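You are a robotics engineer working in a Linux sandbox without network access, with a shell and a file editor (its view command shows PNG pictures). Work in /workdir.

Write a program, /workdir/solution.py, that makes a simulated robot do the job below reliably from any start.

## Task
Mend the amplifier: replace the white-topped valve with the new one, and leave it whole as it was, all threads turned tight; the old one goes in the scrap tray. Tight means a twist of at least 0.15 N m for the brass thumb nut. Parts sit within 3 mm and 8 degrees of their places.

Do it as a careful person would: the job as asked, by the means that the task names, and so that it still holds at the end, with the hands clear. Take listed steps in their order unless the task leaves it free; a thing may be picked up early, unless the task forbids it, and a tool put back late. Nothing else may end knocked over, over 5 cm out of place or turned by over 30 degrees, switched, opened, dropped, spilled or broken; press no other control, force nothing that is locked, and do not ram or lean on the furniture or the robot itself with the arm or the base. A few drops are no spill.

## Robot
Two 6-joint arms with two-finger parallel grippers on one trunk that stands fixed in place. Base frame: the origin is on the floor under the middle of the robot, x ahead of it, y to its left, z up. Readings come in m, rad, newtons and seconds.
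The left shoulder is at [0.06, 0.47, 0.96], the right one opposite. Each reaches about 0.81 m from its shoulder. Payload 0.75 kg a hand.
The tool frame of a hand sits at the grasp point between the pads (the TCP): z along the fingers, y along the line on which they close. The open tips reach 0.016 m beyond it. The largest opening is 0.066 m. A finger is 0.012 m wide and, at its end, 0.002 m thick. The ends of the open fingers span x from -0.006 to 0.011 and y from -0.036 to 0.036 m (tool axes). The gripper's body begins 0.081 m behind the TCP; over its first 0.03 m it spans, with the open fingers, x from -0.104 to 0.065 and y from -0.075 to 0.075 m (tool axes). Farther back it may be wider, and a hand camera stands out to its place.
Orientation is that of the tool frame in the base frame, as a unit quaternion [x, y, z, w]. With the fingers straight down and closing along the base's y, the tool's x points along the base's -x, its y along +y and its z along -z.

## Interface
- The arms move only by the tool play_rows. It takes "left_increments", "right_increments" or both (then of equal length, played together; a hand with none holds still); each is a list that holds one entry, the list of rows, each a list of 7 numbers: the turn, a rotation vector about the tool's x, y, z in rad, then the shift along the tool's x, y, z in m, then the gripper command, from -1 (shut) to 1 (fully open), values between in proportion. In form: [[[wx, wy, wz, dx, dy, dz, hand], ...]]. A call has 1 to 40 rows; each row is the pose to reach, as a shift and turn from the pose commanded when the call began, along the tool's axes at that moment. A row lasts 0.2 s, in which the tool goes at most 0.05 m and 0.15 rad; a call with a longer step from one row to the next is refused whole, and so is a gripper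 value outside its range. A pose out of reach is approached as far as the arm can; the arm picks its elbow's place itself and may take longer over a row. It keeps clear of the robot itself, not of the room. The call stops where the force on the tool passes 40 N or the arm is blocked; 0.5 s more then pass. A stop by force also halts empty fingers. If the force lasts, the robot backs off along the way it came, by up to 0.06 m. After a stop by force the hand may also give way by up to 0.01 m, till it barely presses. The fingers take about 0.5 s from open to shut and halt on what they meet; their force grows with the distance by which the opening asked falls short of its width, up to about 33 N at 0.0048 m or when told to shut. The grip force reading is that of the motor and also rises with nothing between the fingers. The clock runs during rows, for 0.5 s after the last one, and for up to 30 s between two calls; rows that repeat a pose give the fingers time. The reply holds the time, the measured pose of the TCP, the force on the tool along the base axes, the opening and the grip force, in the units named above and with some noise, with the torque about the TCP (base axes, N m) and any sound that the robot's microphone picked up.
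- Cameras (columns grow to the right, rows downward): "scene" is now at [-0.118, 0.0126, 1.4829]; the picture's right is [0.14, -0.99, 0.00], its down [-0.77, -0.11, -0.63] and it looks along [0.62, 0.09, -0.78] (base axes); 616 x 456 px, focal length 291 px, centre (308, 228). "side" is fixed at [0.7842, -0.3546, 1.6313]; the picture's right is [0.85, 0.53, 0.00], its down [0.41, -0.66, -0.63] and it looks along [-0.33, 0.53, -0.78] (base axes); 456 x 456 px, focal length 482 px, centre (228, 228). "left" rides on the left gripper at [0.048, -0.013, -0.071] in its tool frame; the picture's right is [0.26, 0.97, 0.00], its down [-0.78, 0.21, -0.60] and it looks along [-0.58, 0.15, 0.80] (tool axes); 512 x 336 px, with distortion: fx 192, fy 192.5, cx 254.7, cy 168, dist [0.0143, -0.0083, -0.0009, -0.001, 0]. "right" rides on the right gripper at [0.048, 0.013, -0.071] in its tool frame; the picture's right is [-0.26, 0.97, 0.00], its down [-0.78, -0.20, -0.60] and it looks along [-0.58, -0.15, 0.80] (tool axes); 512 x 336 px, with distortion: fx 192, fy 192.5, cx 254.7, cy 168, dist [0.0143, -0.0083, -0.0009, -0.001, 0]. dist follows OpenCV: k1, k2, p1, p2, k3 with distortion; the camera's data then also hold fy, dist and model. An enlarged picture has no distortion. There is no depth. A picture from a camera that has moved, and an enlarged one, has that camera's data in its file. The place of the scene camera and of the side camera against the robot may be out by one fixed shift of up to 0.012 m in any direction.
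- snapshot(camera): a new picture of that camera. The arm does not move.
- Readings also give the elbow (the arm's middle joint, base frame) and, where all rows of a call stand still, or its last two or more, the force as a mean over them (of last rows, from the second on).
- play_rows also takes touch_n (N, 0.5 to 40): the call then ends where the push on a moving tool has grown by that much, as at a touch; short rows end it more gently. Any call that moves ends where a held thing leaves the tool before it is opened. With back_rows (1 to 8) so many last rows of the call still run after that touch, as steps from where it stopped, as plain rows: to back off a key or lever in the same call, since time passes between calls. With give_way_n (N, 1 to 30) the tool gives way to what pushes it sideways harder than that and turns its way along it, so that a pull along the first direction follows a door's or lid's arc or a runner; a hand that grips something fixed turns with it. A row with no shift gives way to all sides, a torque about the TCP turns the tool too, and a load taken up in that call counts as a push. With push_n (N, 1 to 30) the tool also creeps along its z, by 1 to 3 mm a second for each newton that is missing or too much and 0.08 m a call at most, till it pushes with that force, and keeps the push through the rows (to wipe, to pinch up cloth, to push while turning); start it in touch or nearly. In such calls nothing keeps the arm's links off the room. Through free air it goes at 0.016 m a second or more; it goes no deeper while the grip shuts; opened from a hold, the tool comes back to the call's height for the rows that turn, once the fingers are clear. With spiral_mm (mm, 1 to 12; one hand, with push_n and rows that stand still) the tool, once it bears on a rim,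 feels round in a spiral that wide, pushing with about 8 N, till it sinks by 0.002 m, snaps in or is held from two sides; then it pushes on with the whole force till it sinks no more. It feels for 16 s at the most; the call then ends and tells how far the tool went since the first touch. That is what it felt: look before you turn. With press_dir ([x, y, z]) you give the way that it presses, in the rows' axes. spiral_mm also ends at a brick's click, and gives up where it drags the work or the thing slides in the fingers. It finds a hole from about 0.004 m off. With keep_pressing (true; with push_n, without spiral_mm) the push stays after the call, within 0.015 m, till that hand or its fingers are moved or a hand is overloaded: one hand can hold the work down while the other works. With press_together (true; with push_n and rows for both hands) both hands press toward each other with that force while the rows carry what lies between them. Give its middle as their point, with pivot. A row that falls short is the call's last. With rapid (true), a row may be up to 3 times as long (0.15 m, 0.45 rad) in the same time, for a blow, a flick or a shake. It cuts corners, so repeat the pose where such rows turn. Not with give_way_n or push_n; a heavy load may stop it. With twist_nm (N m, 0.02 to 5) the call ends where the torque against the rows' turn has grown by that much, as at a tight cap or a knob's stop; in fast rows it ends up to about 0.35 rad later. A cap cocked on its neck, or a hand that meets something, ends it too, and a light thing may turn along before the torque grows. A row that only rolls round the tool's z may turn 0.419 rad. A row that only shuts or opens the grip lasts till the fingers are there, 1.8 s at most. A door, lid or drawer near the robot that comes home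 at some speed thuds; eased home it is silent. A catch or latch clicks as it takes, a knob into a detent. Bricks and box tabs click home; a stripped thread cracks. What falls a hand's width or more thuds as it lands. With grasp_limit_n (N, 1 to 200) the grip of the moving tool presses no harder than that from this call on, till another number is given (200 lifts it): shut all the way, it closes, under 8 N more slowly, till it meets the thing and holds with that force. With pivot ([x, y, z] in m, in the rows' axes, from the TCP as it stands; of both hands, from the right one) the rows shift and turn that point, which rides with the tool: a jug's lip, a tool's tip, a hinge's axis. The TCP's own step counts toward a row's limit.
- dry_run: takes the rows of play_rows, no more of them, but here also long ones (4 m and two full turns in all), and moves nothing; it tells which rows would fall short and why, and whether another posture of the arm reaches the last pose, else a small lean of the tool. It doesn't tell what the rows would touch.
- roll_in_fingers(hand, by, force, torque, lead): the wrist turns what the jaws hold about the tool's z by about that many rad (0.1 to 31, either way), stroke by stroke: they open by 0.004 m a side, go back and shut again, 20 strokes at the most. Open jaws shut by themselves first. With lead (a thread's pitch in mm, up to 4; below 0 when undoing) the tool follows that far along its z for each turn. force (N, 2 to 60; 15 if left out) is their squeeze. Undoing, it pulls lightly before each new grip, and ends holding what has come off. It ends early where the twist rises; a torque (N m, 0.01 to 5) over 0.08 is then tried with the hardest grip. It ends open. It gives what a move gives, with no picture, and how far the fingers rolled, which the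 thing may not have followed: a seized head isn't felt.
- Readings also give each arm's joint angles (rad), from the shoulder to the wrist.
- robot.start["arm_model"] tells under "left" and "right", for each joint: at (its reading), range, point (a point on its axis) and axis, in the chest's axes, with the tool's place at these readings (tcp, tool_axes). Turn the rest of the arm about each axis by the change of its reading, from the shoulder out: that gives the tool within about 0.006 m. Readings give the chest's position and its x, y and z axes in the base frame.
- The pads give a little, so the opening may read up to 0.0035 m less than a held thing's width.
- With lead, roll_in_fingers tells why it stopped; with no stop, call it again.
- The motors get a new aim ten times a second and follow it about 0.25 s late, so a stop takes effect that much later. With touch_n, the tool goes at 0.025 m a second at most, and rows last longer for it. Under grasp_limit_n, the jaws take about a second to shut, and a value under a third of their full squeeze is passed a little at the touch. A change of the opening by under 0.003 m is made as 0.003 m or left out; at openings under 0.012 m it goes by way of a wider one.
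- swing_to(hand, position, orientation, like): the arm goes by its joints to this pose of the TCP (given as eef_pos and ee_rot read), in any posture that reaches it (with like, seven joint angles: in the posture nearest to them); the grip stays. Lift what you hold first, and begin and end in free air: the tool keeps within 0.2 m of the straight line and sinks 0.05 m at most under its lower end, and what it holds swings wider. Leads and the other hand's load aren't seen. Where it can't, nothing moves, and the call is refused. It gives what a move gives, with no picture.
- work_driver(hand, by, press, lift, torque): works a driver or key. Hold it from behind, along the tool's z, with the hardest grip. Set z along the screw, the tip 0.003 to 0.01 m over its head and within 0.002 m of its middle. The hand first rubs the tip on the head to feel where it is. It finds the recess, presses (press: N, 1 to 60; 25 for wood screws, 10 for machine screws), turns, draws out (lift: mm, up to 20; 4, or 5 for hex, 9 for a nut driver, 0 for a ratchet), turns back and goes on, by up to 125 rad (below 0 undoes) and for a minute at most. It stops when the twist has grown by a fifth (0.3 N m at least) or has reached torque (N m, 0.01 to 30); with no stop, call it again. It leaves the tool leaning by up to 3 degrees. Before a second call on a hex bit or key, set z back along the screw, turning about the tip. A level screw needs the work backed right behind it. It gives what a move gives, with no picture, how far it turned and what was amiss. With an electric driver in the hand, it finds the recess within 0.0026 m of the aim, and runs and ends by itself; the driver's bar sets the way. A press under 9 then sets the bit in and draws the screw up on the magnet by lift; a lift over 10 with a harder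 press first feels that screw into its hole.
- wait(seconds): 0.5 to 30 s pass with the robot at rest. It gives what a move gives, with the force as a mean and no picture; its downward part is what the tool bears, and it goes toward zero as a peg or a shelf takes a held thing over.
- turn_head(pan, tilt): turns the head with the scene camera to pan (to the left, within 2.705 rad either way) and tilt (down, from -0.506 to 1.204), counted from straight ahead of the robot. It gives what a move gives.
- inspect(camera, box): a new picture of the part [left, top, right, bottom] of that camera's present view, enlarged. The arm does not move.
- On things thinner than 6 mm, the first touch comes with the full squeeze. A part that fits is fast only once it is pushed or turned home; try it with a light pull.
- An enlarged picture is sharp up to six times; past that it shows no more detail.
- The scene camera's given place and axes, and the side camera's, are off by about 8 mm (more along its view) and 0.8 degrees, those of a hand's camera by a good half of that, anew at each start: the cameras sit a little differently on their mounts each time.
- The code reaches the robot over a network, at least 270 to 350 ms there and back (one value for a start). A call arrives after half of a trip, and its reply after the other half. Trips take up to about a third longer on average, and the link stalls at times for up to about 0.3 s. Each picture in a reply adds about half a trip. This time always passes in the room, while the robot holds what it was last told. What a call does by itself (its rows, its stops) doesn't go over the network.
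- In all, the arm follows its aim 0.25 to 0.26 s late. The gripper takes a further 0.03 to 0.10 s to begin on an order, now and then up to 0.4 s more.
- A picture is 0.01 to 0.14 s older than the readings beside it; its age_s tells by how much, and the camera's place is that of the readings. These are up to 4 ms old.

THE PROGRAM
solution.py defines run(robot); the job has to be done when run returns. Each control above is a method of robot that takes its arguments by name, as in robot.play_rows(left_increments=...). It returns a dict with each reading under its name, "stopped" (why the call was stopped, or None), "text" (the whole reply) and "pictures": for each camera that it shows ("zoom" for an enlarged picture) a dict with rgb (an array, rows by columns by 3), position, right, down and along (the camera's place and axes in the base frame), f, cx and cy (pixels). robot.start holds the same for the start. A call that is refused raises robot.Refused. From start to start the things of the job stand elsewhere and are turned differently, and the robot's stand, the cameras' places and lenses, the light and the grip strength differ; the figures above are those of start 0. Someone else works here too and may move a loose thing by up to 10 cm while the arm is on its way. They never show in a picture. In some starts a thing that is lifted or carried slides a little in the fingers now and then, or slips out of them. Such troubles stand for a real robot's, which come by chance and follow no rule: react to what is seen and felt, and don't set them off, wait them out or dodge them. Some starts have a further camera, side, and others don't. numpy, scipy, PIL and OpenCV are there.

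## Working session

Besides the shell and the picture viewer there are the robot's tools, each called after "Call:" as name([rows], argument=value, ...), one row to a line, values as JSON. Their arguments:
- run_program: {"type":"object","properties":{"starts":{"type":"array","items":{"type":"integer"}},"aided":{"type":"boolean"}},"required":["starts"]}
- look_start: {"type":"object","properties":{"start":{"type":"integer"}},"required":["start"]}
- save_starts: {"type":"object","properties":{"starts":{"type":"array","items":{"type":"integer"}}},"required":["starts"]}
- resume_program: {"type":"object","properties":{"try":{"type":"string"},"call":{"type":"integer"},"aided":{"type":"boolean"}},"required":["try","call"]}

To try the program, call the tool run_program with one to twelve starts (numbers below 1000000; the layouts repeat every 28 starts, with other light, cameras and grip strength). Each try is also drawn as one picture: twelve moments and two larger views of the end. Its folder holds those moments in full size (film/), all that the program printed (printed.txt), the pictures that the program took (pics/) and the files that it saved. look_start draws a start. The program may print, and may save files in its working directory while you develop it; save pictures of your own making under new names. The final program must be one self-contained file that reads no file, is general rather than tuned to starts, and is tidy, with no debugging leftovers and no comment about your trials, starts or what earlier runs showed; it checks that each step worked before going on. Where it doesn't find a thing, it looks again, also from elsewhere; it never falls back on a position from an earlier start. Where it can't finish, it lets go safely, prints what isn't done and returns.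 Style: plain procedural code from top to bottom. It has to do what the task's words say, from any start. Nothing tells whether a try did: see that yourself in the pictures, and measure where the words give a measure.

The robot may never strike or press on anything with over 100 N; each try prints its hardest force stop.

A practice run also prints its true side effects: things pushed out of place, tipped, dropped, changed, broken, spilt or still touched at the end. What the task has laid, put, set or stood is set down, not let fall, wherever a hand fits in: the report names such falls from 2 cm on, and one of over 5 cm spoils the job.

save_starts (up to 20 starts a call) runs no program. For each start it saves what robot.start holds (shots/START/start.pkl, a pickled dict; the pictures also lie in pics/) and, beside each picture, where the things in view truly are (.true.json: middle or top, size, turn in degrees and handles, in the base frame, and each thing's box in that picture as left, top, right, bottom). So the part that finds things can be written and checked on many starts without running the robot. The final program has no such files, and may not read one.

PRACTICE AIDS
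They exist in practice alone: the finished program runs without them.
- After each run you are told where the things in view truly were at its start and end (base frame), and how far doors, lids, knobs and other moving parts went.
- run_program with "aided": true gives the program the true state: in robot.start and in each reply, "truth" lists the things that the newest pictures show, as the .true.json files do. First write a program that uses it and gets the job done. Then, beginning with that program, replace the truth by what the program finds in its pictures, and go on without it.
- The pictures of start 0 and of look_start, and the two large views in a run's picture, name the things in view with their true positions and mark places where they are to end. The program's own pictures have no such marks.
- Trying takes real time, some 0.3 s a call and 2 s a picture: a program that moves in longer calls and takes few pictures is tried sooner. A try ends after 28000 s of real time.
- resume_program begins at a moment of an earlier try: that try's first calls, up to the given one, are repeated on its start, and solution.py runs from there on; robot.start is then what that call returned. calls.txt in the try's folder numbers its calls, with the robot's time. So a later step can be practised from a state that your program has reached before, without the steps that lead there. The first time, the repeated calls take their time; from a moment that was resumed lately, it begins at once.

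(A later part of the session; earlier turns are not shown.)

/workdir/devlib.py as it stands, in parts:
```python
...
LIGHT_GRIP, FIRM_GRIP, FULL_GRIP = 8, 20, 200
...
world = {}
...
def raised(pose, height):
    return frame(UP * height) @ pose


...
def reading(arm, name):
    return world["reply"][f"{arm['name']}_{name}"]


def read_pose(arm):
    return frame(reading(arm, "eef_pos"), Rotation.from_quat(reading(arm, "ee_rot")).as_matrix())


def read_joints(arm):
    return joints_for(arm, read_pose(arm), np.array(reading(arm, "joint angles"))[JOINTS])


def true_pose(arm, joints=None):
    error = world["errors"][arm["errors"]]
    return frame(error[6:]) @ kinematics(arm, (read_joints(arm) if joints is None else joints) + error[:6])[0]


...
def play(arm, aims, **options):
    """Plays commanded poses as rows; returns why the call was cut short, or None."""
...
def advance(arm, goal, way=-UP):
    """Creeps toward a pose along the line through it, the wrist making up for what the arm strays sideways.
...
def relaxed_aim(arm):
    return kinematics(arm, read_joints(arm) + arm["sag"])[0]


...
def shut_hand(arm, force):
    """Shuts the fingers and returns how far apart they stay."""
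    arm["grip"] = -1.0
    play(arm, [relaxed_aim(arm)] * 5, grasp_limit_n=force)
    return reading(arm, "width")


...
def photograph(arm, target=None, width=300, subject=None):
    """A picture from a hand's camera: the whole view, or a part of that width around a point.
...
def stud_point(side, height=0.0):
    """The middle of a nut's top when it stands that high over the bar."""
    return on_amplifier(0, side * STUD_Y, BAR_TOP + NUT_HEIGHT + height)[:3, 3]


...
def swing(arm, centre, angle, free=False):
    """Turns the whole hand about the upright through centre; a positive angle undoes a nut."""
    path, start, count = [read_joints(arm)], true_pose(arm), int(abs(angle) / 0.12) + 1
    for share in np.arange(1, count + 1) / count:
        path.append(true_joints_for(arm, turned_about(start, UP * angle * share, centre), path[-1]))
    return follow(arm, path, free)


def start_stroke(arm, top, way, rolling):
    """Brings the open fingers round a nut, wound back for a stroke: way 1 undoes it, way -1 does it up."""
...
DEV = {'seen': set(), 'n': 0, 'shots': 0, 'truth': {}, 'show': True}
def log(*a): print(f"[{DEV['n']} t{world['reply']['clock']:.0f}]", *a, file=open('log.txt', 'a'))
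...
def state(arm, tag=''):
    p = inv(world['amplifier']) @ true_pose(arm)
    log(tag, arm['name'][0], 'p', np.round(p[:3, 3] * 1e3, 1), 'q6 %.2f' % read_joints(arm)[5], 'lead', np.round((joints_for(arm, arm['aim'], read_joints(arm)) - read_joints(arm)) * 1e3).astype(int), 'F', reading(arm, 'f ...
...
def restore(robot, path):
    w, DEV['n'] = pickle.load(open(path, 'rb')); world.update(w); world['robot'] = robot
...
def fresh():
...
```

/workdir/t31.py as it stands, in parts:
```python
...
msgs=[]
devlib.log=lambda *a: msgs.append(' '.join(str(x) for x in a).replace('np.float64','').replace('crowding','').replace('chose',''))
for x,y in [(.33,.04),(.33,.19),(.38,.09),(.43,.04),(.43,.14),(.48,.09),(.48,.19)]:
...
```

Call:
run_program(starts=[36,49,38,53,31,50])

```text
start 36: the program ran to its end; ended at 560 s after 273 calls; force stops 6, the hardest at 40 N; side effects: none; picture: runs/045_start36/film.png
truly, at the start (base frame, m): retainer bar middle [0.43, 0.09, 0.928], turned -90.0 degrees; valve middle [0.43, 0.122, 0.882], turned -90.0 degrees; valve middle [0.534, -0.243, 0.795], turned 114.0 degrees; brass thumb nut middle [0.43, 0.175, 0.939], turned -90.0 degrees; brass thumb nut middle [0.43, 0.005, 0.939], turned -90.0 degrees; white-topped valve middle [0.43, 0.058, 0.882], turned -90.0 degrees; scrap top [0.4, -0.12, 0.796], turned -90.0 degrees; scrap tray middle [0.4, -0.12, 0.807], turned -90.0 degrees; amplifier chassis middle [0.464, 0.09, 0.865], turned -90.0 degrees; service work board middle [0.46, 0.08, 0.793], turned -90.0 degrees
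truly, at the end (base frame, m): retainer bar middle [0.414, 0.103, 0.928], turned -99.0 degrees; valve middle [0.418, 0.135, 0.882], turned -99.0 degrees; valve middle [0.534, -0.243, 0.795], turned 114.0 degrees; brass thumb nut middle [0.525, 0.286, 0.799], turned -158.0 degrees; brass thumb nut middle [0.4, 0.02, 0.944], turned -89.0 degrees; white-topped valve middle [0.408, 0.072, 0.882], turned -99.0 degrees; scrap top [0.4, -0.12, 0.796], turned -90.0 degrees; scrap tray middle [0.4, -0.12, 0.807], turned -90.0 degrees; job sheet middle [0.45, -0.415, 0.781], its own corners [[0.365, -0.382, 0.78], [0.391, -0.484, 0.781], [0.534, -0.448, 0.78], [0.509, -0.346, 0.78]], 100% lying open; amplifier chassis middle [0.447, 0.098, 0.865], turned -99.0 degrees; amplifier leaflet middle [0.451, 0.586, 0.913], turned -87.0 degrees; service work board middle [0.46, 0.08, 0.793], turned -90.0 degrees
truly, parts that move: guitar blend knob turns from 0 (shut) to 300 (open) degrees: 300 at the start, 300 to 300 on the way, 300 at the end
take off the right nut: the left arm was stopped: stopped in row 4 (left hand): the force on the tool passed its limit at 40 N (the readings are from after the stop); the commanded pose is now the measured one
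take off the right nut: the left arm was stopped: stopped in row 3 (left hand): the force on the tool passed its limit at 40 N (the readings are from after the stop); the commanded pose is now the measured one
take off the right nut: the nut slipped out of the fingers
take off the right nut: the nut slipped out of the fingers
take off the right nut: the nut slipped out of the fingers
Not done: take off the right nut, take off the bar, scrap the old valve, fit the new valve, put on the bar, put on the right nut, put on the left nut, check the whole

start 49: the program ran to its end; ended at 1645 s after 866 calls; force stops 1, the hardest at 40 N; side effects: none; picture: runs/045_start49/film.png
truly, at the start (base frame, m): retainer bar middle [0.43, 0.09, 0.928], turned -90.0 degrees; valve middle [0.43, 0.122, 0.882], turned -90.0 degrees; valve middle [0.572, -0.16, 0.806], turned -36.0 degrees; brass thumb nut middle [0.43, 0.175, 0.939], turned -90.0 degrees; brass thumb nut middle [0.43, 0.005, 0.939], turned -90.0 degrees; white-topped valve middle [0.43, 0.058, 0.882], turned -90.0 degrees; scrap top [0.379, -0.098, 0.796], turned 6.0 degrees; amplifier leaflet middle [0.477, 0.614, 0.913], turned -92.0 degrees; scrap tray middle [0.379, -0.098, 0.807], turned 6.0 degrees; amplifier chassis middle [0.464, 0.09, 0.865], turned -90.0 degrees; service work board middle [0.46, 0.08, 0.793], turned -90.0 degrees; wax tin middle [0.45, 1.01, 0.788], turned -90.0 degrees
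truly, at the end (base frame, m): retainer bar middle [0.429, 0.092, 0.928], turned -90.0 degrees; valve middle [0.429, 0.123, 0.882], turned -91.0 degrees; valve middle [0.428, 0.06, 0.882], turned -161.0 degrees; brass thumb nut middle [0.43, 0.176, 0.939], turned -161.0 degrees; brass thumb nut middle [0.428, 0.007, 0.939], turned -85.0 degrees; white-topped valve middle [0.383, -0.093, 0.811], turned -83.0 degrees; scrap top [0.379, -0.097, 0.796], turned 6.0 degrees; job sheet middle [0.45, -0.415, 0.781], its own corners [[0.366, -0.382, 0.78], [0.391, -0.484, 0.781], [0.534, -0.448, 0.78], [0.509, -0.346, 0.78]], 100% lying open; scrap tray middle [0.379, -0.097, 0.807], turned 6.0 degrees; amplifier chassis middle [0.463, 0.091, 0.865], turned -91.0 degrees; amplifier leaflet middle [0.477, 0.614, 0.913], turned -92.0 degrees; service work board middle [0.46, 0.08, 0.793], turned -90.0 degrees
truly, parts that move: case carrying handle turns from 0 (shut) to 90 (open) degrees: 0 at the start, 0 to 0 on the way, 0 at the end; guitar blend knob turns from 0 (shut) to 300 (open) degrees: 300 at the start, 300 to 300 on the way, 300 at the end; guitar tone knob turns from 0 (shut) to 300 (open) degrees: 300 at the start, 300 to 300 on the way, 300 at the end; locker lid turns from 0 (shut) to 100 (open) degrees: -0 at the start, -0 to -0 on the way, -0 at the end
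put on the right nut: the fingers missed a nut
put on the right nut: the fingers missed a nut
The amplifier is mended.

start 38: the program ran to its end; ended at 1656 s after 829 calls; force stops 0; side effects: none; picture: runs/045_start38/film.png
truly, at the start (base frame, m): retainer bar middle [0.48, 0.14, 0.928], turned -90.0 degrees; valve middle [0.48, 0.172, 0.882], turned -90.0 degrees; valve middle [0.547, -0.113, 0.807], turned -43.0 degrees; brass thumb nut middle [0.48, 0.225, 0.939], turned -90.0 degrees; brass thumb nut middle [0.48, 0.055, 0.939], turned -90.0 degrees; white-topped valve middle [0.48, 0.108, 0.882], turned -90.0 degrees; scrap top [0.45, -0.07, 0.796], turned -90.0 degrees; scrap tray middle [0.45, -0.07, 0.807], turned -90.0 degrees; amplifier chassis middle [0.514, 0.14, 0.865], turned -90.0 degrees; service work board middle [0.51, 0.13, 0.793], turned -90.0 degrees
truly, at the end (base frame, m): retainer bar middle [0.479, 0.141, 0.928], turned -90.0 degrees; valve middle [0.479, 0.173, 0.882], turned -91.0 degrees; valve middle [0.478, 0.109, 0.882], turned 154.0 degrees; brass thumb nut middle [0.479, 0.226, 0.939], turned -152.0 degrees; brass thumb nut middle [0.478, 0.056, 0.939], turned -100.0 degrees; white-topped valve middle [0.455, -0.065, 0.812], turned -2.0 degrees; scrap top [0.45, -0.069, 0.796], turned -90.0 degrees; job sheet middle [0.5, -0.365, 0.781], its own corners [[0.416, -0.332, 0.78], [0.441, -0.434, 0.781], [0.584, -0.398, 0.78], [0.559, -0.296, 0.78]], 100% lying open; amplifier chassis middle [0.512, 0.141, 0.865], turned -91.0 degrees; scrap tray middle [0.45, -0.069, 0.807], turned -90.0 degrees; service work board middle [0.51, 0.13, 0.793], turned -90.0 degrees
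truly, parts that move: guitar blend knob turns from 0 (shut) to 300 (open) degrees: 300 at the start, 300 to 300 on the way, 300 at the end; case carrying handle turns from 0 (shut) to 90 (open) degrees: 0 at the start, 0 to 0 on the way, 0 at the end; guitar tone knob turns from 0 (shut) to 300 (open) degrees: 300 at the start, 300 to 300 on the way, 300 at the end; guitar volume knob turns from 0 (shut) to 300 (open) degrees: 300 at the start, 300 to 300 on the way, 300 at the end
The amplifier is mended.

start 53: the program ran to its end; ended at 1596 s after 834 calls; force stops 1, the hardest at 40 N; side effects: none; picture: runs/045_start53/film.png
truly, at the start (base frame, m): retainer bar middle [0.48, 0.14, 0.928], turned -90.0 degrees; valve middle [0.48, 0.172, 0.882], turned -90.0 degrees; valve middle [0.567, -0.192, 0.796], turned 54.0 degrees; brass thumb nut middle [0.48, 0.225, 0.939], turned -90.0 degrees; brass thumb nut middle [0.48, 0.055, 0.939], turned -90.0 degrees; white-topped valve middle [0.48, 0.108, 0.882], turned -90.0 degrees; scrap top [0.45, -0.07, 0.796], turned -90.0 degrees; scrap tray middle [0.45, -0.07, 0.807], turned -90.0 degrees; amplifier chassis middle [0.514, 0.14, 0.865], turned -90.0 degrees; service work board middle [0.51, 0.13, 0.793], turned -90.0 degrees
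truly, at the end (base frame, m): retainer bar middle [0.479, 0.141, 0.928], turned -90.0 degrees; valve middle [0.479, 0.172, 0.882], turned -90.0 degrees; valve middle [0.479, 0.108, 0.882], turned -21.0 degrees; brass thumb nut middle [0.479, 0.225, 0.939], turned -149.0 degrees; brass thumb nut middle [0.479, 0.055, 0.939], turned -68.0 degrees; white-topped valve middle [0.447, -0.066, 0.812], turned 0.0 degrees; scrap top [0.45, -0.069, 0.796], turned -90.0 degrees; job sheet middle [0.5, -0.365, 0.781], its own corners [[0.416, -0.332, 0.78], [0.441, -0.434, 0.781], [0.584, -0.398, 0.78], [0.559, -0.296, 0.78]], 100% lying open; amplifier chassis middle [0.513, 0.14, 0.865], turned -90.0 degrees; scrap tray middle [0.45, -0.069, 0.807], turned -90.0 degrees; service work board middle [0.51, 0.13, 0.793], turned -90.0 degrees
truly, parts that move: guitar blend knob turns from 0 (shut) to 300 (open) degrees: 300 at the start, 300 to 300 on the way, 300 at the end; case carrying handle turns from 0 (shut) to 90 (open) degrees: 0 at the start, 0 to 0 on the way, 0 at the end; guitar tone knob turns from 0 (shut) to 300 (open) degrees: 300 at the start, 300 to 300 on the way, 300 at the end
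The amplifier is mended.

start 31: the program ran to its end; ended at 1137 s after 611 calls; force stops 1, the hardest at 55 N; side effects: none; picture: runs/045_start31/film.png
truly, at the start (base frame, m): retainer bar middle [0.33, 0.09, 0.928], turned -90.0 degrees; valve middle [0.33, 0.122, 0.882], turned -90.0 degrees; valve middle [0.503, -0.137, 0.795], turned 13.0 degrees; brass thumb nut middle [0.33, 0.175, 0.939], turned -90.0 degrees; brass thumb nut middle [0.33, 0.005, 0.939], turned -90.0 degrees; white-topped valve middle [0.33, 0.058, 0.882], turned -90.0 degrees; scrap top [0.341, -0.164, 0.796], turned 88.0 degrees; scrap tray middle [0.341, -0.164, 0.807], turned 88.0 degrees; amplifier chassis middle [0.364, 0.09, 0.865], turned -90.0 degrees; service work board middle [0.36, 0.08, 0.793], turned -90.0 degrees; cavity cover middle [0.653, 0.14, 0.932], turned -90.0 degrees; yellow guitar plug middle [0.559, -0.175, 0.787], turned 64.0 degrees; lithium cell middle [0.55, -0.28, 0.819], turned -10.0 degrees
truly, at the end (base frame, m): retainer bar middle [0.328, 0.093, 0.928], turned -91.0 degrees; valve middle [0.329, 0.124, 0.882], turned -91.0 degrees; valve middle [0.328, 0.06, 0.882], turned -73.0 degrees; brass thumb nut middle [0.33, 0.177, 0.939], turned -167.0 degrees; brass thumb nut middle [0.328, 0.007, 0.939], turned 43.0 degrees; white-topped valve middle [0.339, -0.161, 0.811], turned -2.0 degrees; scrap top [0.341, -0.163, 0.796], turned 88.0 degrees; scrap tray middle [0.341, -0.163, 0.807], turned 88.0 degrees; job sheet middle [0.35, -0.415, 0.781], its own corners [[0.266, -0.382, 0.78], [0.291, -0.484, 0.781], [0.434, -0.448, 0.78], [0.409, -0.346, 0.78]], 100% lying open; amplifier chassis middle [0.363,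 0.091, 0.865], turned -91.0 degrees; lithium cell middle [0.55, -0.28, 0.819], turned -10.0 degrees; lithium cell middle [0.55, -0.34, 0.819], turned 30.0 degrees; mixing cup middle [0.52, -0.45, 0.808], turned -90.0 degrees; amplifier leaflet middle [0.347, 0.627, 0.913], turned -86.0 degrees; service work board middle [0.36, 0.081, 0.793], turned -90.0 degrees; truss rod wrench middle [0.551, 0.429, 0.8], turned -8.0 degrees
truly, parts that move: guitar blend knob turns from 0 (shut) to 300 (open) degrees: 300 at the start, 300 to 300 on the way, 300 at the end; guitar tone knob turns from 0 (shut) to 300 (open) degrees: 300 at the start, 300 to 300 on the way, 300 at the end; case carrying handle turns from 0 (shut) to 90 (open) degrees: 0 at the start, 0 to 0 on the way, 0 at the end
The amplifier is mended.

start 50: the program ran to its end; ended at 1170 s after 609 calls; force stops 0; side effects: none; picture: runs/045_start50/film.png
truly, at the start (base frame, m): retainer bar middle [0.33, 0.14, 0.928], turned -90.0 degrees; valve middle [0.33, 0.172, 0.882], turned -90.0 degrees; valve middle [0.415, -0.075, 0.841], turned -90.0 degrees; brass thumb nut middle [0.33, 0.225, 0.939], turned -90.0 degrees; brass thumb nut middle [0.33, 0.055, 0.939], turned -90.0 degrees; white-topped valve middle [0.33, 0.108, 0.882], turned -90.0 degrees; scrap top [0.352, -0.151, 0.794], turned 5.0 degrees; scrap tray middle [0.352, -0.153, 0.804], turned 5.0 degrees; amplifier chassis middle [0.364, 0.14, 0.865], turned -90.0 degrees; cavity cover middle [0.653, 0.19, 0.932], turned -90.0 degrees; service work board middle [0.36, 0.13, 0.793], turned -90.0 degrees; truss rod wrench middle [0.551, 0.479, 0.8], turned -8.0 degrees; dusting cloth middle [0.599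, 0.492, 0.842], its own corners [[0.557, 0.488, 0.81], [0.604, 0.442, 0.838], [0.66, 0.51, 0.845], [0.602, 0.472, 0.843]], 66% lying open; polishing rag middle [0.631, 0.47, 0.843], its own corners [[0.559, 0.469, 0.843], [0.636, 0.438, 0.817], [0.691, 0.477, 0.822], [0.631, 0.475, 0.845]], 80% lying open; fret eraser box middle [0.625, 0.488, 0.817], turned -90.0 degrees; amplifier leaflet middle [0.35, 0.661, 0.913], turned -86.0 degrees
truly, at the end (base frame, m): retainer bar middle [0.329, 0.139, 0.928], turned -90.0 degrees; valve middle [0.329, 0.172, 0.882], turned -90.0 degrees; valve middle [0.329, 0.108, 0.882], turned -104.0 degrees; brass thumb nut middle [0.329, 0.225, 0.939], turned -163.0 degrees; brass thumb nut middle [0.33, 0.055, 0.939], turned -135.0 degrees; white-topped valve middle [0.355, -0.176, 0.803], turned -113.0 degrees; scrap top [0.353, -0.154, 0.793], turned 3.0 degrees; amplifier chassis middle [0.363, 0.14, 0.865], turned -90.0 degrees; job sheet middle [0.35, -0.365, 0.781], its own corners [[0.265, -0.332, 0.78], [0.291, -0.434, 0.781], [0.434, -0.398, 0.78], [0.409, -0.296, 0.78]], 100% lying open; scrap tray middle [0.353, -0.157, 0.804], turned 3.0 degrees; service work board middle [0.36, 0.13, 0.793], turned -90.0 degrees; lithium cell middle [0.55, -0.29, 0.819], turned 30.0 degrees; mixing cup middle [0.52, -0.4, 0.808], turned -90.0 degrees; lithium cell middle [0.55, -0.23, 0.819], turned -10.0 degrees; cavity cover middle [0.653, 0.19, 0.932], turned -90.0 degrees; truss rod wrench middle [0.551, 0.479, 0.8], turned -8.0 degrees
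truly, parts that move: guitar blend knob turns from 0 (shut) to 300 (open) degrees: 300 at the start, 300 to 300 on the way, 300 at the end; guitar tone knob turns from 0 (shut) to 300 (open) degrees: 300 at the start, 300 to 300 on the way, 300 at the end; case carrying handle turns from 0 (shut) to 90 (open) degrees: 0 at the start, 0 to 0 on the way, 0 at the end
The amplifier is mended.
```

```bash
cd /workdir; sed 's/np.float64//g; s/  */ /g' runs/045_start36/log.txt | awk '/STEP take off the right/{f=1} f' | grep -v "surprise" | sed 's/the commanded pose is now the measured one//g; s/(the readings are from after the stop)//g' | cut -c1-210 | head -90
```

```text
[80 t159] STEP take off the right nut
[84 t166] amp 0.95
[86 t169] amp 0.91
[87 t169] sight nut 0.8 [ 0.7 -0.4 -0.6 -0. -0. -0.5]
[90 t177] move 0 [-0.5 -0.3 -0.5 -3.4 0.4 -0.7]
[96 t191] move 1 [-1.1 -0. 0.1 5.5 2.1 -3.2]
[101 t203] move 0 [-0.5 0.1 0.9 -0.5 0.7 1.8]
[106 t216] move 0 [-1. 0.4 -0.7 2.3 0.5 2. ]
[112 t230] move 1 [ 0.7 0.2 1.6 -4. -4.2 4.4]
[117 t242] move 0 [ 0.6 0.6 -0.2 3.7 1. -1.4]
[122 t254] move 0 [-0.4 0.3 -0.1 2. -2.3 2.6]
[127 t267] move 0 [ 0.4 0.4 1.1 -2.4 -3.9 0.2]
[135 t284] move 3 [-0.6 0.3 0.4 -2.3 -0.8 1.1]
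[140 t296] move 0 [-0.3 0.4 -1.7 1.4 2.9 6.3]
[146 t310] move 1 [ 0.6 -0.3 -1. 2. -2.3 2.7]
[151 t322] move 0 [-0.5 0.4 -0.8 -2.2 -3.2 3.7]
[156 t334] move 0 [-0.3 0.5 0.6 -0.8 -2. 3. ]
[161 t347] move 0 [-0.4 0.5 0.2 4.3 4.7 2.6]
[166 t359] move 0 [ 0.8 -0.5 0. -5.1 -3. 3.5]
[172 t373] move 1 [ 0.2 0.1 0.5 -2.5 -2.1 -4.3]
[177 t385] move 0 [-0.9 -0. 0. -0.9 -4.7 4. ]
[182 t398] move 0 [ 0. -0.2 0.9 -0.9 -3.3 -2.5]
[189 t413] move 2 [ 1.1 -0.3 -1.5 -8.6 -8.6 4. ]
[195 t426] move 1 [ 0.5 -0.5 0.9 3.4 -2.3 -3.2]
[202 t441] comes along? 11.0 0.0228
[204 t443] hold nut 0.94 [ 1.8 -1.5 11.6 3.5 -3.9 -0.4] at [-2.3 0.2 12.4] [-0.324 0.057 -0.944]
[204 t443] lean on nut [19. 23.]
[204 t443] chose -0.08 lean 19.0 yaw 0.0 crowding {}
[205 t446] SAID left stopped in row 3 (left hand): the force on the tool passed its limit at 40 N ;  :: stops so far: 1, the hardest at 40 N | stopped in row 3 (left hand): the force on the tool passed its limi
[206 t447] SAID left stopped in row 3 (left hand): the force on the tool passed its limit at 40 N ;  :: stops so far: 2, the hardest at 40 N | stopped in row 3 (left hand): the force on the tool passed its limi
[207 t449] SAID left stopped in row 4 (left hand): the force on the tool passed its limit at 40 N ;  :: stops so far: 3, the hardest at 40 N | stopped in row 4 (left hand): the force on the tool passed its limi
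[207 t449] TROUBLE take_off_nut the left arm was stopped: stopped in row 4 (left hand): the force on the tool passed its limit at 40 N ; 
[207 t449] STEP take off the right nut
[207 t449] lean on nut [19. 23.]
[207 t449] chose -0.08 lean 19.0 yaw 0.0 crowding {}
[208 t450] SAID left stopped in row 3 (left hand): the force on the tool passed its limit at 40 N ;  :: stops so far: 4, the hardest at 40 N | stopped in row 3 (left hand): the force on the tool passed its limi
[209 t452] SAID left stopped in row 3 (left hand): the force on the tool passed its limit at 40 N ;  :: stops so far: 5, the hardest at 40 N | stopped in row 3 (left hand): the force on the tool passed its limi
[210 t453] SAID left stopped in row 3 (left hand): the force on the tool passed its limit at 40 N ;  :: stops so far: 6, the hardest at 40 N | stopped in row 3 (left hand): the force on the tool passed its limi
[210 t453] TROUBLE take_off_nut the left arm was stopped: stopped in row 3 (left hand): the force on the tool passed its limit at 40 N ; 
[210 t453] STEP take off the right nut
[210 t453] lean on nut [19. 23.]
[210 t453] chose -0.08 lean 19.0 yaw 0.0 crowding {}
[211 t456] SAID left stopped in row 3 (left hand): the held thing left the tool;  :: stops so far: 6, the hardest at 40 N | stopped in row 3 (left hand): the held thing left the tool; 
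[211 t456] TROUBLE take_off_nut the nut slipped out of the fingers
[212 t457] SAID left None :: stops so far: 6, the hardest at 40 N
[213 t459] STEP take off the right nut
[214 t460] chose 0.0 lean 7.0 yaw -53.0 crowding {}
[216 t463] candidate 0.37 [ 0.3713 -0.0133 0.8013]
[216 t463] candidate 0.37 [0.3785 0.0287 0.8013]
[216 t463] candidate 0.36 [0.3857 0.0743 0.8013]
[217 t463] checked nut 0.27 [ 0.377 -0.01 0.759]
[218 t463] checked nut 0.28 [0.377 0.051 0.794]
[219 t463] checked nut 0.24 [0.393 0.078 0.848]
[219 t463] candidate 0.55 [0.3725 0.0323 0.8043]
[219 t463] candidate 0.54 [0.3797 0.0767 0.8043]
[219 t463] candidate 0.52 [0.3869 0.1211 0.8043]
[220 t463] checked nut 0.6 [0.379 0.032 0.791]
[221 t463] checked nut 0.58 [0.35 0.071 0.831]
[222 t463] checked nut 0.67 [0.389 0.12 0.807]
[222 t463] candidate 0.35 [ 0.4793 -0.0901 0.8513]
[222 t463] candidate 0.32 [ 0.4097 -0.0469 0.8513]
[222 t463] candidate 0.31 [0.3641 0.0479 0.8513]
[222 t463] candidate 0.45 [ 0.4697 -0.0925 0.8543]
[222 t463] candidate 0.45 [ 0.4133 -0.0649 0.8543]
[222 t463] candidate 0.43 [ 0.4133 -0.1057 0.8543]
[222 t463] candidate 0.76 [0.4049 0.0143 0.9413]
[222 t463] candidate 0.42 [ 0.4109 -0.0049 0.9413]
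[222 t463] candidate 0.38 [ 0.5393 -0.0205 0.9413]
[223 t463] checked nut 0.92 [0.402 0.018 0.945]
[223 t463] chose 0.0 lean 16.0 yaw -53.0 crowding {}
[225 t479] sight nut 0.94 [-0.4 0.1 -0.1 -0.1 0.1 -0.6]
[225 t479] chose 0.0 lean 23.0 yaw 0.0 crowding {}
[228 t484] sight nut 0.9 [-0.5 0.1 0.1 -0. 0. 0.6]
[229 t487] move 0 [-0.5 -0. 0.5 -3.6 -4.9 -0.4]
[230 t487] sight nut 0.91 [ 0.1 0.2 0.3 -0. -0.1 -0.7]
[232 t491] move 1 [ 0.1 0.1 0.2 0.5 0.5 -2.6]
[237 t497] lags (no touch) -1.5(1.8,-0.4) -3.6(2.1,-0.7) -4.7(1.3,0.6) -3.2(-0.3,0.4) -1.6(-1.0,0.9)
[238 t499] took nut 0.0241
[239 t502] SAID left stopped in row 5 (left hand): the held thing left the tool;  :: stops so far: 6, the hardest at 40 N | stopped in row 5 (left hand): the held thing left the tool; 
[239 t502] TROUBLE take_off_nut the nut slipped out of the fingers
[241 t505] STEP take off the right nut
[242 t506] chose 0.0 lean 9.0 yaw -53.0 crowding {}
[244 t509] candidate 0.37 [0.3848 0.0755 0.8013]
[244 t509] candidate 0.37 [0.3776 0.0287 0.8013]
[244 t509] candidate 0.36 [ 0.3716 -0.0133 0.8013]
[245 t509] checked nut 0.23 [0.398 0.082 0.848]
[246 t509] checked nut 0.24 [0.376 0.051 0.796]
[247 t509] checked nut 0.29 [0.372 0.001 0.784]
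[247 t509] candidate 0.5 [0.38 0.0767 0.8043]
[247 t509] candidate 0.5 [0.3728 0.0323 0.8043]
```

```bash
cd /workdir; for s in 49 53 31; do echo == $s; sed 's/np.float64//g; s/  */ /g' runs/045_start$s/log.txt | grep -v "surprise" | sed 's/the commanded pose is now the measured one//g; s/(the readings are from after the stop)//g' | grep -B5 -A3 "passed its limit\|TROUBLE" | cut -c1-190; done
```

```text
== 49
[508 t972] lean on nut [22. 22.]
[511 t980] amp 0.93
[513 t982] amp 0.91
[514 t982] hold nut 0.93 [ 0. -0. -0. -0.2 -0. -0.5] at [2.6 0.1 5. ] [-0.378 -0.003 -0.926]
[518 t990] move 3 [ 0.3 0.2 -1. -5. -2.8 -3.1]
[524 t997] SAID left stopped in row 2 (left hand): the force on the tool passed its limit at 40 N ;  :: stops so far: 1, the hardest at 40 N | stopped in row 2 (left hand): the force on the 
[524 t997] lags 2.7(0.2,0.4) 0.6(0.2,0.6) 1.9(-0.4,0.4) 2.2(0.0,-0.6) 3.5(-0.2,-0.3) 5.3(0.6,0.4) [-10.5, 15.5, -5.2]
[524 t997] on stud [-0.6 -0.4 7.8]
[525 t1001] SAID left None :: stops so far: 1, the hardest at 40 N
--
[643 t1266] move 3 [ 0.2 0.6 1.6 -2.3 -5. -0.6]
[652 t1284] move 4 [ 0.4 -0.1 -1.5 -4.6 -5. 0.9]
[654 t1289] CHECKPOINT rundown-1
[657 t1296] move 0 [-0.6 0.9 -0.1 1.3 3.2 2. ]
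[661 t1301] friction 0.03601063418218315
[662 t1303] TROUBLE put_on_nut the fingers missed a nut
[664 t1306] STEP put on the right nut
[667 t1310] amp 0.86
[669 t1312] amp 0.86
[670 t1312] sight nut 0.88 [ 1.1 -0.9 -1.3 0.1 -0.1 -1.2]
[676 t1323] move 3 [-0.8 0.1 -0.2 -1.1 2.2 1.8]
[678 t1328] CHECKPOINT rundown-1
[681 t1335] move 0 [-0. 0.1 0.7 -2.3 0.3 -2.5]
[685 t1340] friction 0.022786773892468123
[686 t1342] TROUBLE put_on_nut the fingers missed a nut
[688 t1345] STEP put on the right nut
[691 t1349] amp 0.88
[693 t1351] amp 0.87
== 53
[418 t847] lags 1.2(0.1,1.2) 0.5(0.4,1.1) 2.1(0.5,-0.7) 4.4(-0.3,0.4) 4.3(-0.7,0.5) 1.7(-0.2,-1.3) -1.2(-0.2,-2.0) 1.1(-0.1,-2.0) 3.4(-0.4,-1.5) 5.8(-1.9,3.1) [8.0, -1.9, 13.6]
[419 t847] amp 0.86
[420 t847] hold new valve 0.86 [ 0.9 -0.2 -0.4 1.2 4.6 0.1] at [18.3 -0.7 67.9] [-0.25 0.008 -0.968]
[420 t847] valve at [ 0.4 2.3 2.4 3.8 1. -0.1] []
[422 t852] pressed 12 [-1.0, 1.8, 7.5] 
[424 t856] SAID left stopped in row 4 (left hand): the force on the tool passed its limit at 40 N ;  :: heard: snap | stops so far: 1, the hardest at 40 N | stopped in row 4 (left hand): the
[424 t856] pressed 26 [-2.2, 1.5, 0.0] snap
[425 t857] SAID left None :: stops so far: 1, the hardest at 40 N
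[426 t857] amp 0.83
== 31
[134 t284] hold nut 0.88 [ 0.3 0.3 0.4 -1.4 0.9 -0.6] at [0.7 0.1 2.9] [ 0.001 -0.027 -1. ]
[134 t284] lean on nut [-0. 0.]
[134 t284] chose 0.24 lean 2.0 yaw -180.0 crowding {}
[139 t301] move 0 [ 0.9 0.8 1. 0.6 -2. 4.6]
[144 t308] lags 0.1(0.1,0.7) -0.4(0.9,0.0) 0.4(1.1,-0.2) 2.8(1.0,-0.2) 5.2(0.8,-0.1) [-9.3, 6.3, 26.5]
[145 t309] SAID left stopped in row 1 (left hand): the force on the tool passed its limit at 55 N ;  :: stops so far: 1, the hardest at 55 N | stopped in row 1 (left hand): the force on the 
[146 t310] SAID left None :: stops so far: 1, the hardest at 55 N
[147 t310] sight nut 0.91 [ 1.6 3.7 -0.2 -0.1 -0. -0.5]
[147 t310] CHECKPOINT take_off_the_right_nut
```

```bash
cd /workdir; grep -n CHECKPOINT runs/045_start31/log.txt | head -4; cat > e16.py <<'E'
def run(robot):
    restore(robot, '/workdir/runs/045_start31/cp_take_off_the_left_nut.pkl'); fresh()
    DEV['n'] = 139; world['reply'] = robot.start
    arm, nut = world['left'], world['nut'][-1]
    arm['aim'] = read_pose(arm); arm['grip'] = -1.0
    state(arm, 'start'); log(reading(arm, 'joint angles'), read_joints(arm), arm['ranges'].T)
    for k in range(3):
        play(arm, [arm['aim']] * 2); state(arm, 'still')
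    advance(arm, raised(true_pose(arm), -0.028)); state(arm, 'touch'); log(reading(arm, 'joint angles'))
    arm['grip'] = 0.06
    play(arm, [relaxed_aim(arm)] * 3); state(arm, 'open'); log(reading(arm, 'joint angles'))
    p = robot.snapshot(camera='scene')['pictures']['scene']; cv2.imwrite('scene.jpg', p['rgb'][..., ::-1])
E
python3 build.py e16.py
```

```text
6:[8 t9] CHECKPOINT calibrate_the_cameras
19:[16 t26] CHECKPOINT find_the_amplifier
42:[79 t161] CHECKPOINT take_off_the_left_nut
67:[147 t310] CHECKPOINT take_off_the_right_nut
```

Call:
resume_program(try="045_start31", call=139)

```text
start 31: the program ran to its end; ended at 312 s after 9 calls; force stops 1, the hardest at 54 N; side effects: none; picture: runs/046_start31/film.png
truly, at the start (base frame, m): retainer bar middle [0.33, 0.09, 0.928], turned -90.0 degrees; valve middle [0.33, 0.122, 0.882], turned -90.0 degrees; valve middle [0.503, -0.137, 0.795], turned 13.0 degrees; brass thumb nut middle [0.33, 0.175, 0.939], turned -90.0 degrees; brass thumb nut middle [0.33, 0.005, 0.939], turned -90.0 degrees; white-topped valve middle [0.33, 0.058, 0.882], turned -90.0 degrees; scrap top [0.341, -0.164, 0.796], turned 88.0 degrees; scrap tray middle [0.341, -0.164, 0.807], turned 88.0 degrees; amplifier chassis middle [0.364, 0.09, 0.865], turned -90.0 degrees; service work board middle [0.36, 0.08, 0.793], turned -90.0 degrees; cavity cover middle [0.653, 0.14, 0.932], turned -90.0 degrees; yellow guitar plug middle [0.559, -0.175, 0.787], turned 64.0 degrees; lithium cell middle [0.55, -0.28, 0.819], turned -10.0 degrees
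truly, at the end (base frame, m): retainer bar middle [0.33, 0.09, 0.928], turned -90.0 degrees; valve middle [0.33, 0.122, 0.882], turned -90.0 degrees; valve middle [0.503, -0.137, 0.795], turned 13.0 degrees; brass thumb nut middle [0.428, 0.286, 0.799], turned -157.0 degrees; brass thumb nut middle [0.313, 0.291, 0.799], turned 67.0 degrees; white-topped valve middle [0.33, 0.058, 0.882], turned -90.0 degrees; scrap top [0.341, -0.164, 0.796], turned 88.0 degrees; amplifier chassis middle [0.364, 0.09, 0.865], turned -90.0 degrees; service work board middle [0.36, 0.08, 0.793], turned -90.0 degrees; truss rod wrench middle [0.551, 0.429, 0.8], turned -8.0 degrees; dusting cloth middle [0.599, 0.442, 0.842], its own corners [[0.557, 0.438, 0.81], [0.603, 0.392, 0.838], [0.66, 0.46, 0.845], [0.602, 0.422, 0.843]], 66% lying open; amplifier leaflet middle [0.347, 0.627, 0.913], turned -86.0 degrees; scrap tray middle [0.341, -0.164, 0.807], turned 88.0 degrees; fret eraser box middle [0.625, 0.438, 0.817], turned -90.0 degrees; polishing rag middle [0.631, 0.42, 0.843], its own corners [[0.559, 0.419, 0.843], [0.636, 0.388, 0.817], [0.691, 0.427, 0.822], [0.631, 0.425, 0.845]], 80% lying open; job sheet middle [0.35, -0.415, 0.781], its own corners [[0.266, -0.382, 0.78], [0.291, -0.484, 0.781], [0.434, -0.448, 0.78], [0.409, -0.346, 0.78]], 100% lying open
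```

```bash
cd /workdir; sed 's/np.float64//g; s/  */ /g' runs/046_start31/log.txt | cut -c1-260
```

```text
[139 t301] start l p [-17.3 196.1 36.3] q6 -2.52 lead [0 0 0 0 0 0] F [2.5, -1.0, 4.7] T [0.17, 0.28, 0.05] w 0.0226 18.6
[139 t301] [0.665, 0.208, 0.0, 2.218, -0.101, 0.733, -2.517] [ 0.6647 0.209 2.217 -0.0995 0.7342 -2.5172] [[-3.0543 -1.8151 0.0349 -3.0543 -1.8326 -3.0543]
 [ 3.0543 1.2217 3.1067 3.0543 2.1991 3.0543]]
[140 t302] still l p [-17.7 196.3 36. ] q6 -2.52 lead [ 0 0 -2 0 2 -1] F [1.9, -1.6, 5.4] T [0.14, 0.28, 0.07] w 0.0226 18.7
[141 t304] still l p [-17.9 196.5 35.5] q6 -2.52 lead [ 1 -1 -2 -1 2 2] F [1.7, -0.9, 4.1] T [0.13, 0.2, 0.06] w 0.0226 19.0
[142 t305] still l p [-18.1 196.7 35.3] q6 -2.52 lead [ 1 -1 -4 -1 3 4] F [1.8, -0.4, 4.3] T [0.14, 0.19, 0.08] w 0.0226 18.9
[146 t310] lags -3.1(1.9,-2.2) -1.5(1.3,-1.7) 0.7(0.9,-1.6) 3.0(0.8,-1.6) [-8.2, 8.6, 28.8]
[146 t310] touch l p [-18.9 198.3 29. ] q6 -2.52 lead [ 0 15 -1 5 -29 8] F [-8.2, 8.6, 28.8] T [0.1, 0.28, -0.14] w 0.0222 18.1
[146 t310] [0.665, 0.223, 0.0, 2.231, -0.106, 0.709, -2.517]
[147 t312] SAID left stopped in row 2 (left hand): the force on the tool passed its limit at 54 N (the readings are from after the stop); the commanded pose is now the measured one :: stops so far: 1, the hardest at 54 N | stopped in row 2 (left hand): the for
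[147 t312] open l p [-18.9 201.7 29.6] q6 -2.51 lead [0 0 0 0 0 0] F [0.3, -0.2, -1.2] T [0.04, 0.03, 0.0] w 0.0289 0.1
[147 t312] [0.66, 0.22, 0.0, 2.234, -0.113, 0.712, -2.515]
```

```bash
cd /workdir; cat > e16.py <<'E'
def run(robot):
    restore(robot, '/workdir/runs/045_start49/cp_rundown-1.pkl')
    arm, nut = world['left'], world['nut'][-1]
    top = stud_point(-1)
    for k in range(2):
        start_stroke(arm, top, -1, False); state(arm, 'start')
        for _ in range(4):
            swing(arm, top, -0.03); state(arm, 'sw')
        shut_hand(arm, FULL_GRIP); state(arm, 'shut')
        cv2.imwrite(f'g{k}.jpg', photograph(arm, top, 200)['image'][..., ::-1])
    start_stroke(arm, top, -1, False); state(arm, 'start')
    shut_hand(arm, FULL_GRIP); state(arm, 'shut')
    for _ in range(8):
        swing(arm, top, -0.04); state(arm, 'sw')
E
python3 build.py e16.py
```

```text
(no output)
```

Call:
resume_program(try="045_start49", call=654)

```text
start 49: the program ran to its end; ended at 1336 s after 33 calls; force stops 1, the hardest at 40 N; side effects: va nut1 is still touched; picture: runs/047_start49/film.png
truly, at the start (base frame, m): retainer bar middle [0.43, 0.09, 0.928], turned -90.0 degrees; valve middle [0.43, 0.122, 0.882], turned -90.0 degrees; valve middle [0.572, -0.16, 0.806], turned -36.0 degrees; brass thumb nut middle [0.43, 0.175, 0.939], turned -90.0 degrees; brass thumb nut middle [0.43, 0.005, 0.939], turned -90.0 degrees; white-topped valve middle [0.43, 0.058, 0.882], turned -90.0 degrees; scrap top [0.379, -0.098, 0.796], turned 6.0 degrees; amplifier leaflet middle [0.477, 0.614, 0.913], turned -92.0 degrees; scrap tray middle [0.379, -0.098, 0.807], turned 6.0 degrees; amplifier chassis middle [0.464, 0.09, 0.865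], turned -90.0 degrees; service work board middle [0.46, 0.08, 0.793], turned -90.0 degrees; wax tin middle [0.45, 1.01, 0.788], turned -90.0 degrees
truly, at the end (base frame, m): retainer bar middle [0.429, 0.091, 0.928], turned -91.0 degrees; valve middle [0.429, 0.123, 0.882], turned -90.0 degrees; valve middle [0.429, 0.059, 0.882], turned -161.0 degrees; brass thumb nut middle [0.523, 0.289, 0.799], turned -159.0 degrees; brass thumb nut middle [0.428, 0.006, 0.94], turned 180.0 degrees; white-topped valve middle [0.383, -0.093, 0.811], turned -83.0 degrees; scrap top [0.379, -0.097, 0.796], turned 6.0 degrees; amplifier chassis middle [0.463, 0.091, 0.865], turned -90.0 degrees; service work board middle [0.46, 0.08, 0.793], turned -90.0 degrees; scrap tray middle [0.379, -0.097, 0.807], turned 6.0 degrees; yellow guitar plug middle [0.659, -0.175, 0.787], turned 62.0 degrees; cavity cover middle [0.753, 0.14, 0.932], turned -90.0 degrees; job sheet middle [0.45, -0.415, 0.781], its own corners [[0.366, -0.382, 0.78], [0.391, -0.484, 0.781], [0.534, -0.448, 0.78], [0.509, -0.346, 0.78]], 100% lying open; lithium cell middle [0.65, -0.28, 0.819], turned -10.0 degrees; lithium cell middle [0.65, -0.34, 0.819], turned 30.0 degrees
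truly, parts that move: case carrying handle turns from 0 (shut) to 90 (open) degrees: 0 at the start, 0 to 0 on the way, 0 at the end; locker lid turns from 0 (shut) to 100 (open) degrees: -0 at the start, -0 to -0 on the way, -0 at the end
[ WARN:0@1594.024] global loadsave.cpp:1063 imwrite_ Unsupported depth image for selected encoder is fallbacked to CV_8U.
```

```bash
cd /workdir; sed 's/np.float64//g; s/  */ /g' runs/047_start49/log.txt | cut -c1-170
```

```text
[695 t1291] SAID left None :: stops so far: 1, the hardest at 40 N
[696 t1292] SAID left out of reach :: left hand out of reach, approached as far as the arm can: row 5 (row 5: the arm is stretched; short by 0.002 m and 0.157 rad) | stop
[698 t1298] move 1 [ 0.5 -0.2 1.2 2.8 -8.8 5.2]
[698 t1298] start l p [ -1.6 -84.8 171.3] q6 1.04 lead [ 8 -16 -5 -16 9 16] F [4.3, -4.5, -0.3] T [-0.29, -0.06, -0.08] w 0.038 0.1
[699 t1300] sw l p [ -1.9 -85. 169.7] q6 1.01 lead [ 1 -31 3 -9 0 6] F [8.8, -16.7, -0.1] T [0.12, -0.01, 0.09] w 0.038 0.0
[700 t1301] sw l p [ -2.1 -85. 169.6] q6 0.98 lead [ 3 -24 -4 -11 7 6] F [11.3, -21.3, 4.6] T [0.29, 0.25, 0.16] w 0.0376 0.1
[701 t1302] sw l p [ -2.3 -85.2 169.6] q6 0.96 lead [ 2 -27 1 -9 3 4] F [11.8, -20.2, 3.7] T [0.35, 0.12, 0.16] w 0.038 0.3
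[702 t1304] sw l p [ -2.5 -85.4 169.5] q6 0.92 lead [ 3 -28 2 -12 2 10] F [11.7, -19.4, 4.2] T [0.38, 0.15, 0.15] w 0.038 0.1
[703 t1305] shut l p [ -2.6 -85.6 169.5] q6 0.93 lead [ 3 -2 -11 -7 10 6] F [1.0, -1.6, 0.4] T [-0.13, -0.23, -0.05] w 0.022 32.6
[708 t1311] move 1 [ 0.9 -0.3 -1.3 -2.3 -2.9 -0. ]
[708 t1311] start l p [ -2. -84.7 173.8] q6 1.05 lead [ 1 -26 -14 -6 5 1] F [12.7, -20.7, 1.8] T [0.18, 0.22, 0.1] w 0.0384 0.1
[709 t1312] sw l p [ -3.3 -85.9 172.6] q6 1.01 lead [ -1 -27 -10 -8 7 1] F [13.4, -21.7, 2.9] T [0.36, 0.13, 0.14] w 0.0384 0.0
[710 t1314] sw l p [ -4.5 -86.7 171.4] q6 0.98 lead [ -1 -30 -6 -6 2 2] F [12.5, -21.6, 2.5] T [0.33, 0.18, 0.19] w 0.0384 0.0
[711 t1315] sw l p [ -5.3 -87.5 170.2] q6 0.95 lead [ 0 -32 -2 -9 -1 6] F [14.2, -21.9, 2.1] T [0.35, 0.14, 0.14] w 0.0384 0.1
[712 t1316] sw l p [ -5.8 -87.3 170. ] q6 0.91 lead [ 1 -27 -7 -6 1 4] F [8.9, -16.2, 1.0] T [0.32, 0.07, 0.1] w 0.0384 0.1
[713 t1318] shut l p [ -5. -85.3 170. ] q6 0.91 lead [ 6 -1 -20 -6 6 8] F [-9.4, 14.5, 0.2] T [-0.19, -0.36, -0.03] w 0.022 32.0
[718 t1324] move 1 [ 0.4 -0.3 -0.1 2. 7.4 -1.3]
[718 t1324] start l p [ -1.4 -84.7 172.6] q6 1.06 lead [ 0 -13 -18 -7 10 5] F [6.5, -11.0, 1.5] T [0.24, 0.27, 0.07] w 0.038 0.0
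[719 t1326] shut l p [ -1.8 -86.1 172.7] q6 1.05 lead [ 2 -6 -12 -12 13 10] F [11.0, -17.8, 4.6] T [0.44, 0.24, 0.13] w 0.0232 32.7
[720 t1327] sw l p [ -2.5 -85.9 172.5] q6 1.02 lead [ -1 -28 -9 -6 7 1] F [10.7, -21.3, 2.3] T [0.37, 0.11, 0.14] w 0.0224 31.7
[721 t1328] sw l p [ -2.5 -85.7 172.5] q6 0.98 lead [ 0 -28 -7 -7 8 3] F [14.9, -23.8, 2.9] T [0.48, 0.09, 0.13] w 0.0224 32.5
[722 t1330] sw l p [ -2.4 -85.7 172.5] q6 0.94 lead [ 0 -31 -1 -8 3 4] F [13.3, -22.0, 2.5] T [0.35, 0.08, 0.11] w 0.0224 31.9
[723 t1331] sw l p [ -2.3 -85.6 172.5] q6 0.90 lead [ 1 -31 -2 -10 2 -1] F [11.3, -20.6, 1.6] T [0.26, 0.05, 0.19] w 0.0224 32.1
[724 t1332] sw l p [ -2.1 -85.5 172.5] q6 0.86 lead [ 0 -31 -2 -7 2 2] F [11.1, -18.8, 1.9] T [0.28, 0.08, 0.14] w 0.0224 32.1
[725 t1334] sw l p [ -2.1 -85.4 172.5] q6 0.81 lead [ 1 -30 -4 -11 4 7] F [13.3, -20.7, 3.2] T [0.33, 0.08, 0.13] w 0.0224 32.6
[726 t1335] sw l p [ -2. -85.2 172.8] q6 0.77 lead [ 2 -31 -1 -12 1 5] F [10.6, -18.4, 4.2] T [0.5, 0.26, 0.13] w 0.0224 32.4
[727 t1336] sw l p [ -2. -85. 172.8] q6 0.72 lead [ 0 -26 -11 -8 11 11] F [10.0, -17.2, 1.2] T [0.33, -0.05, 0.12] w 0.0224 31.9
```

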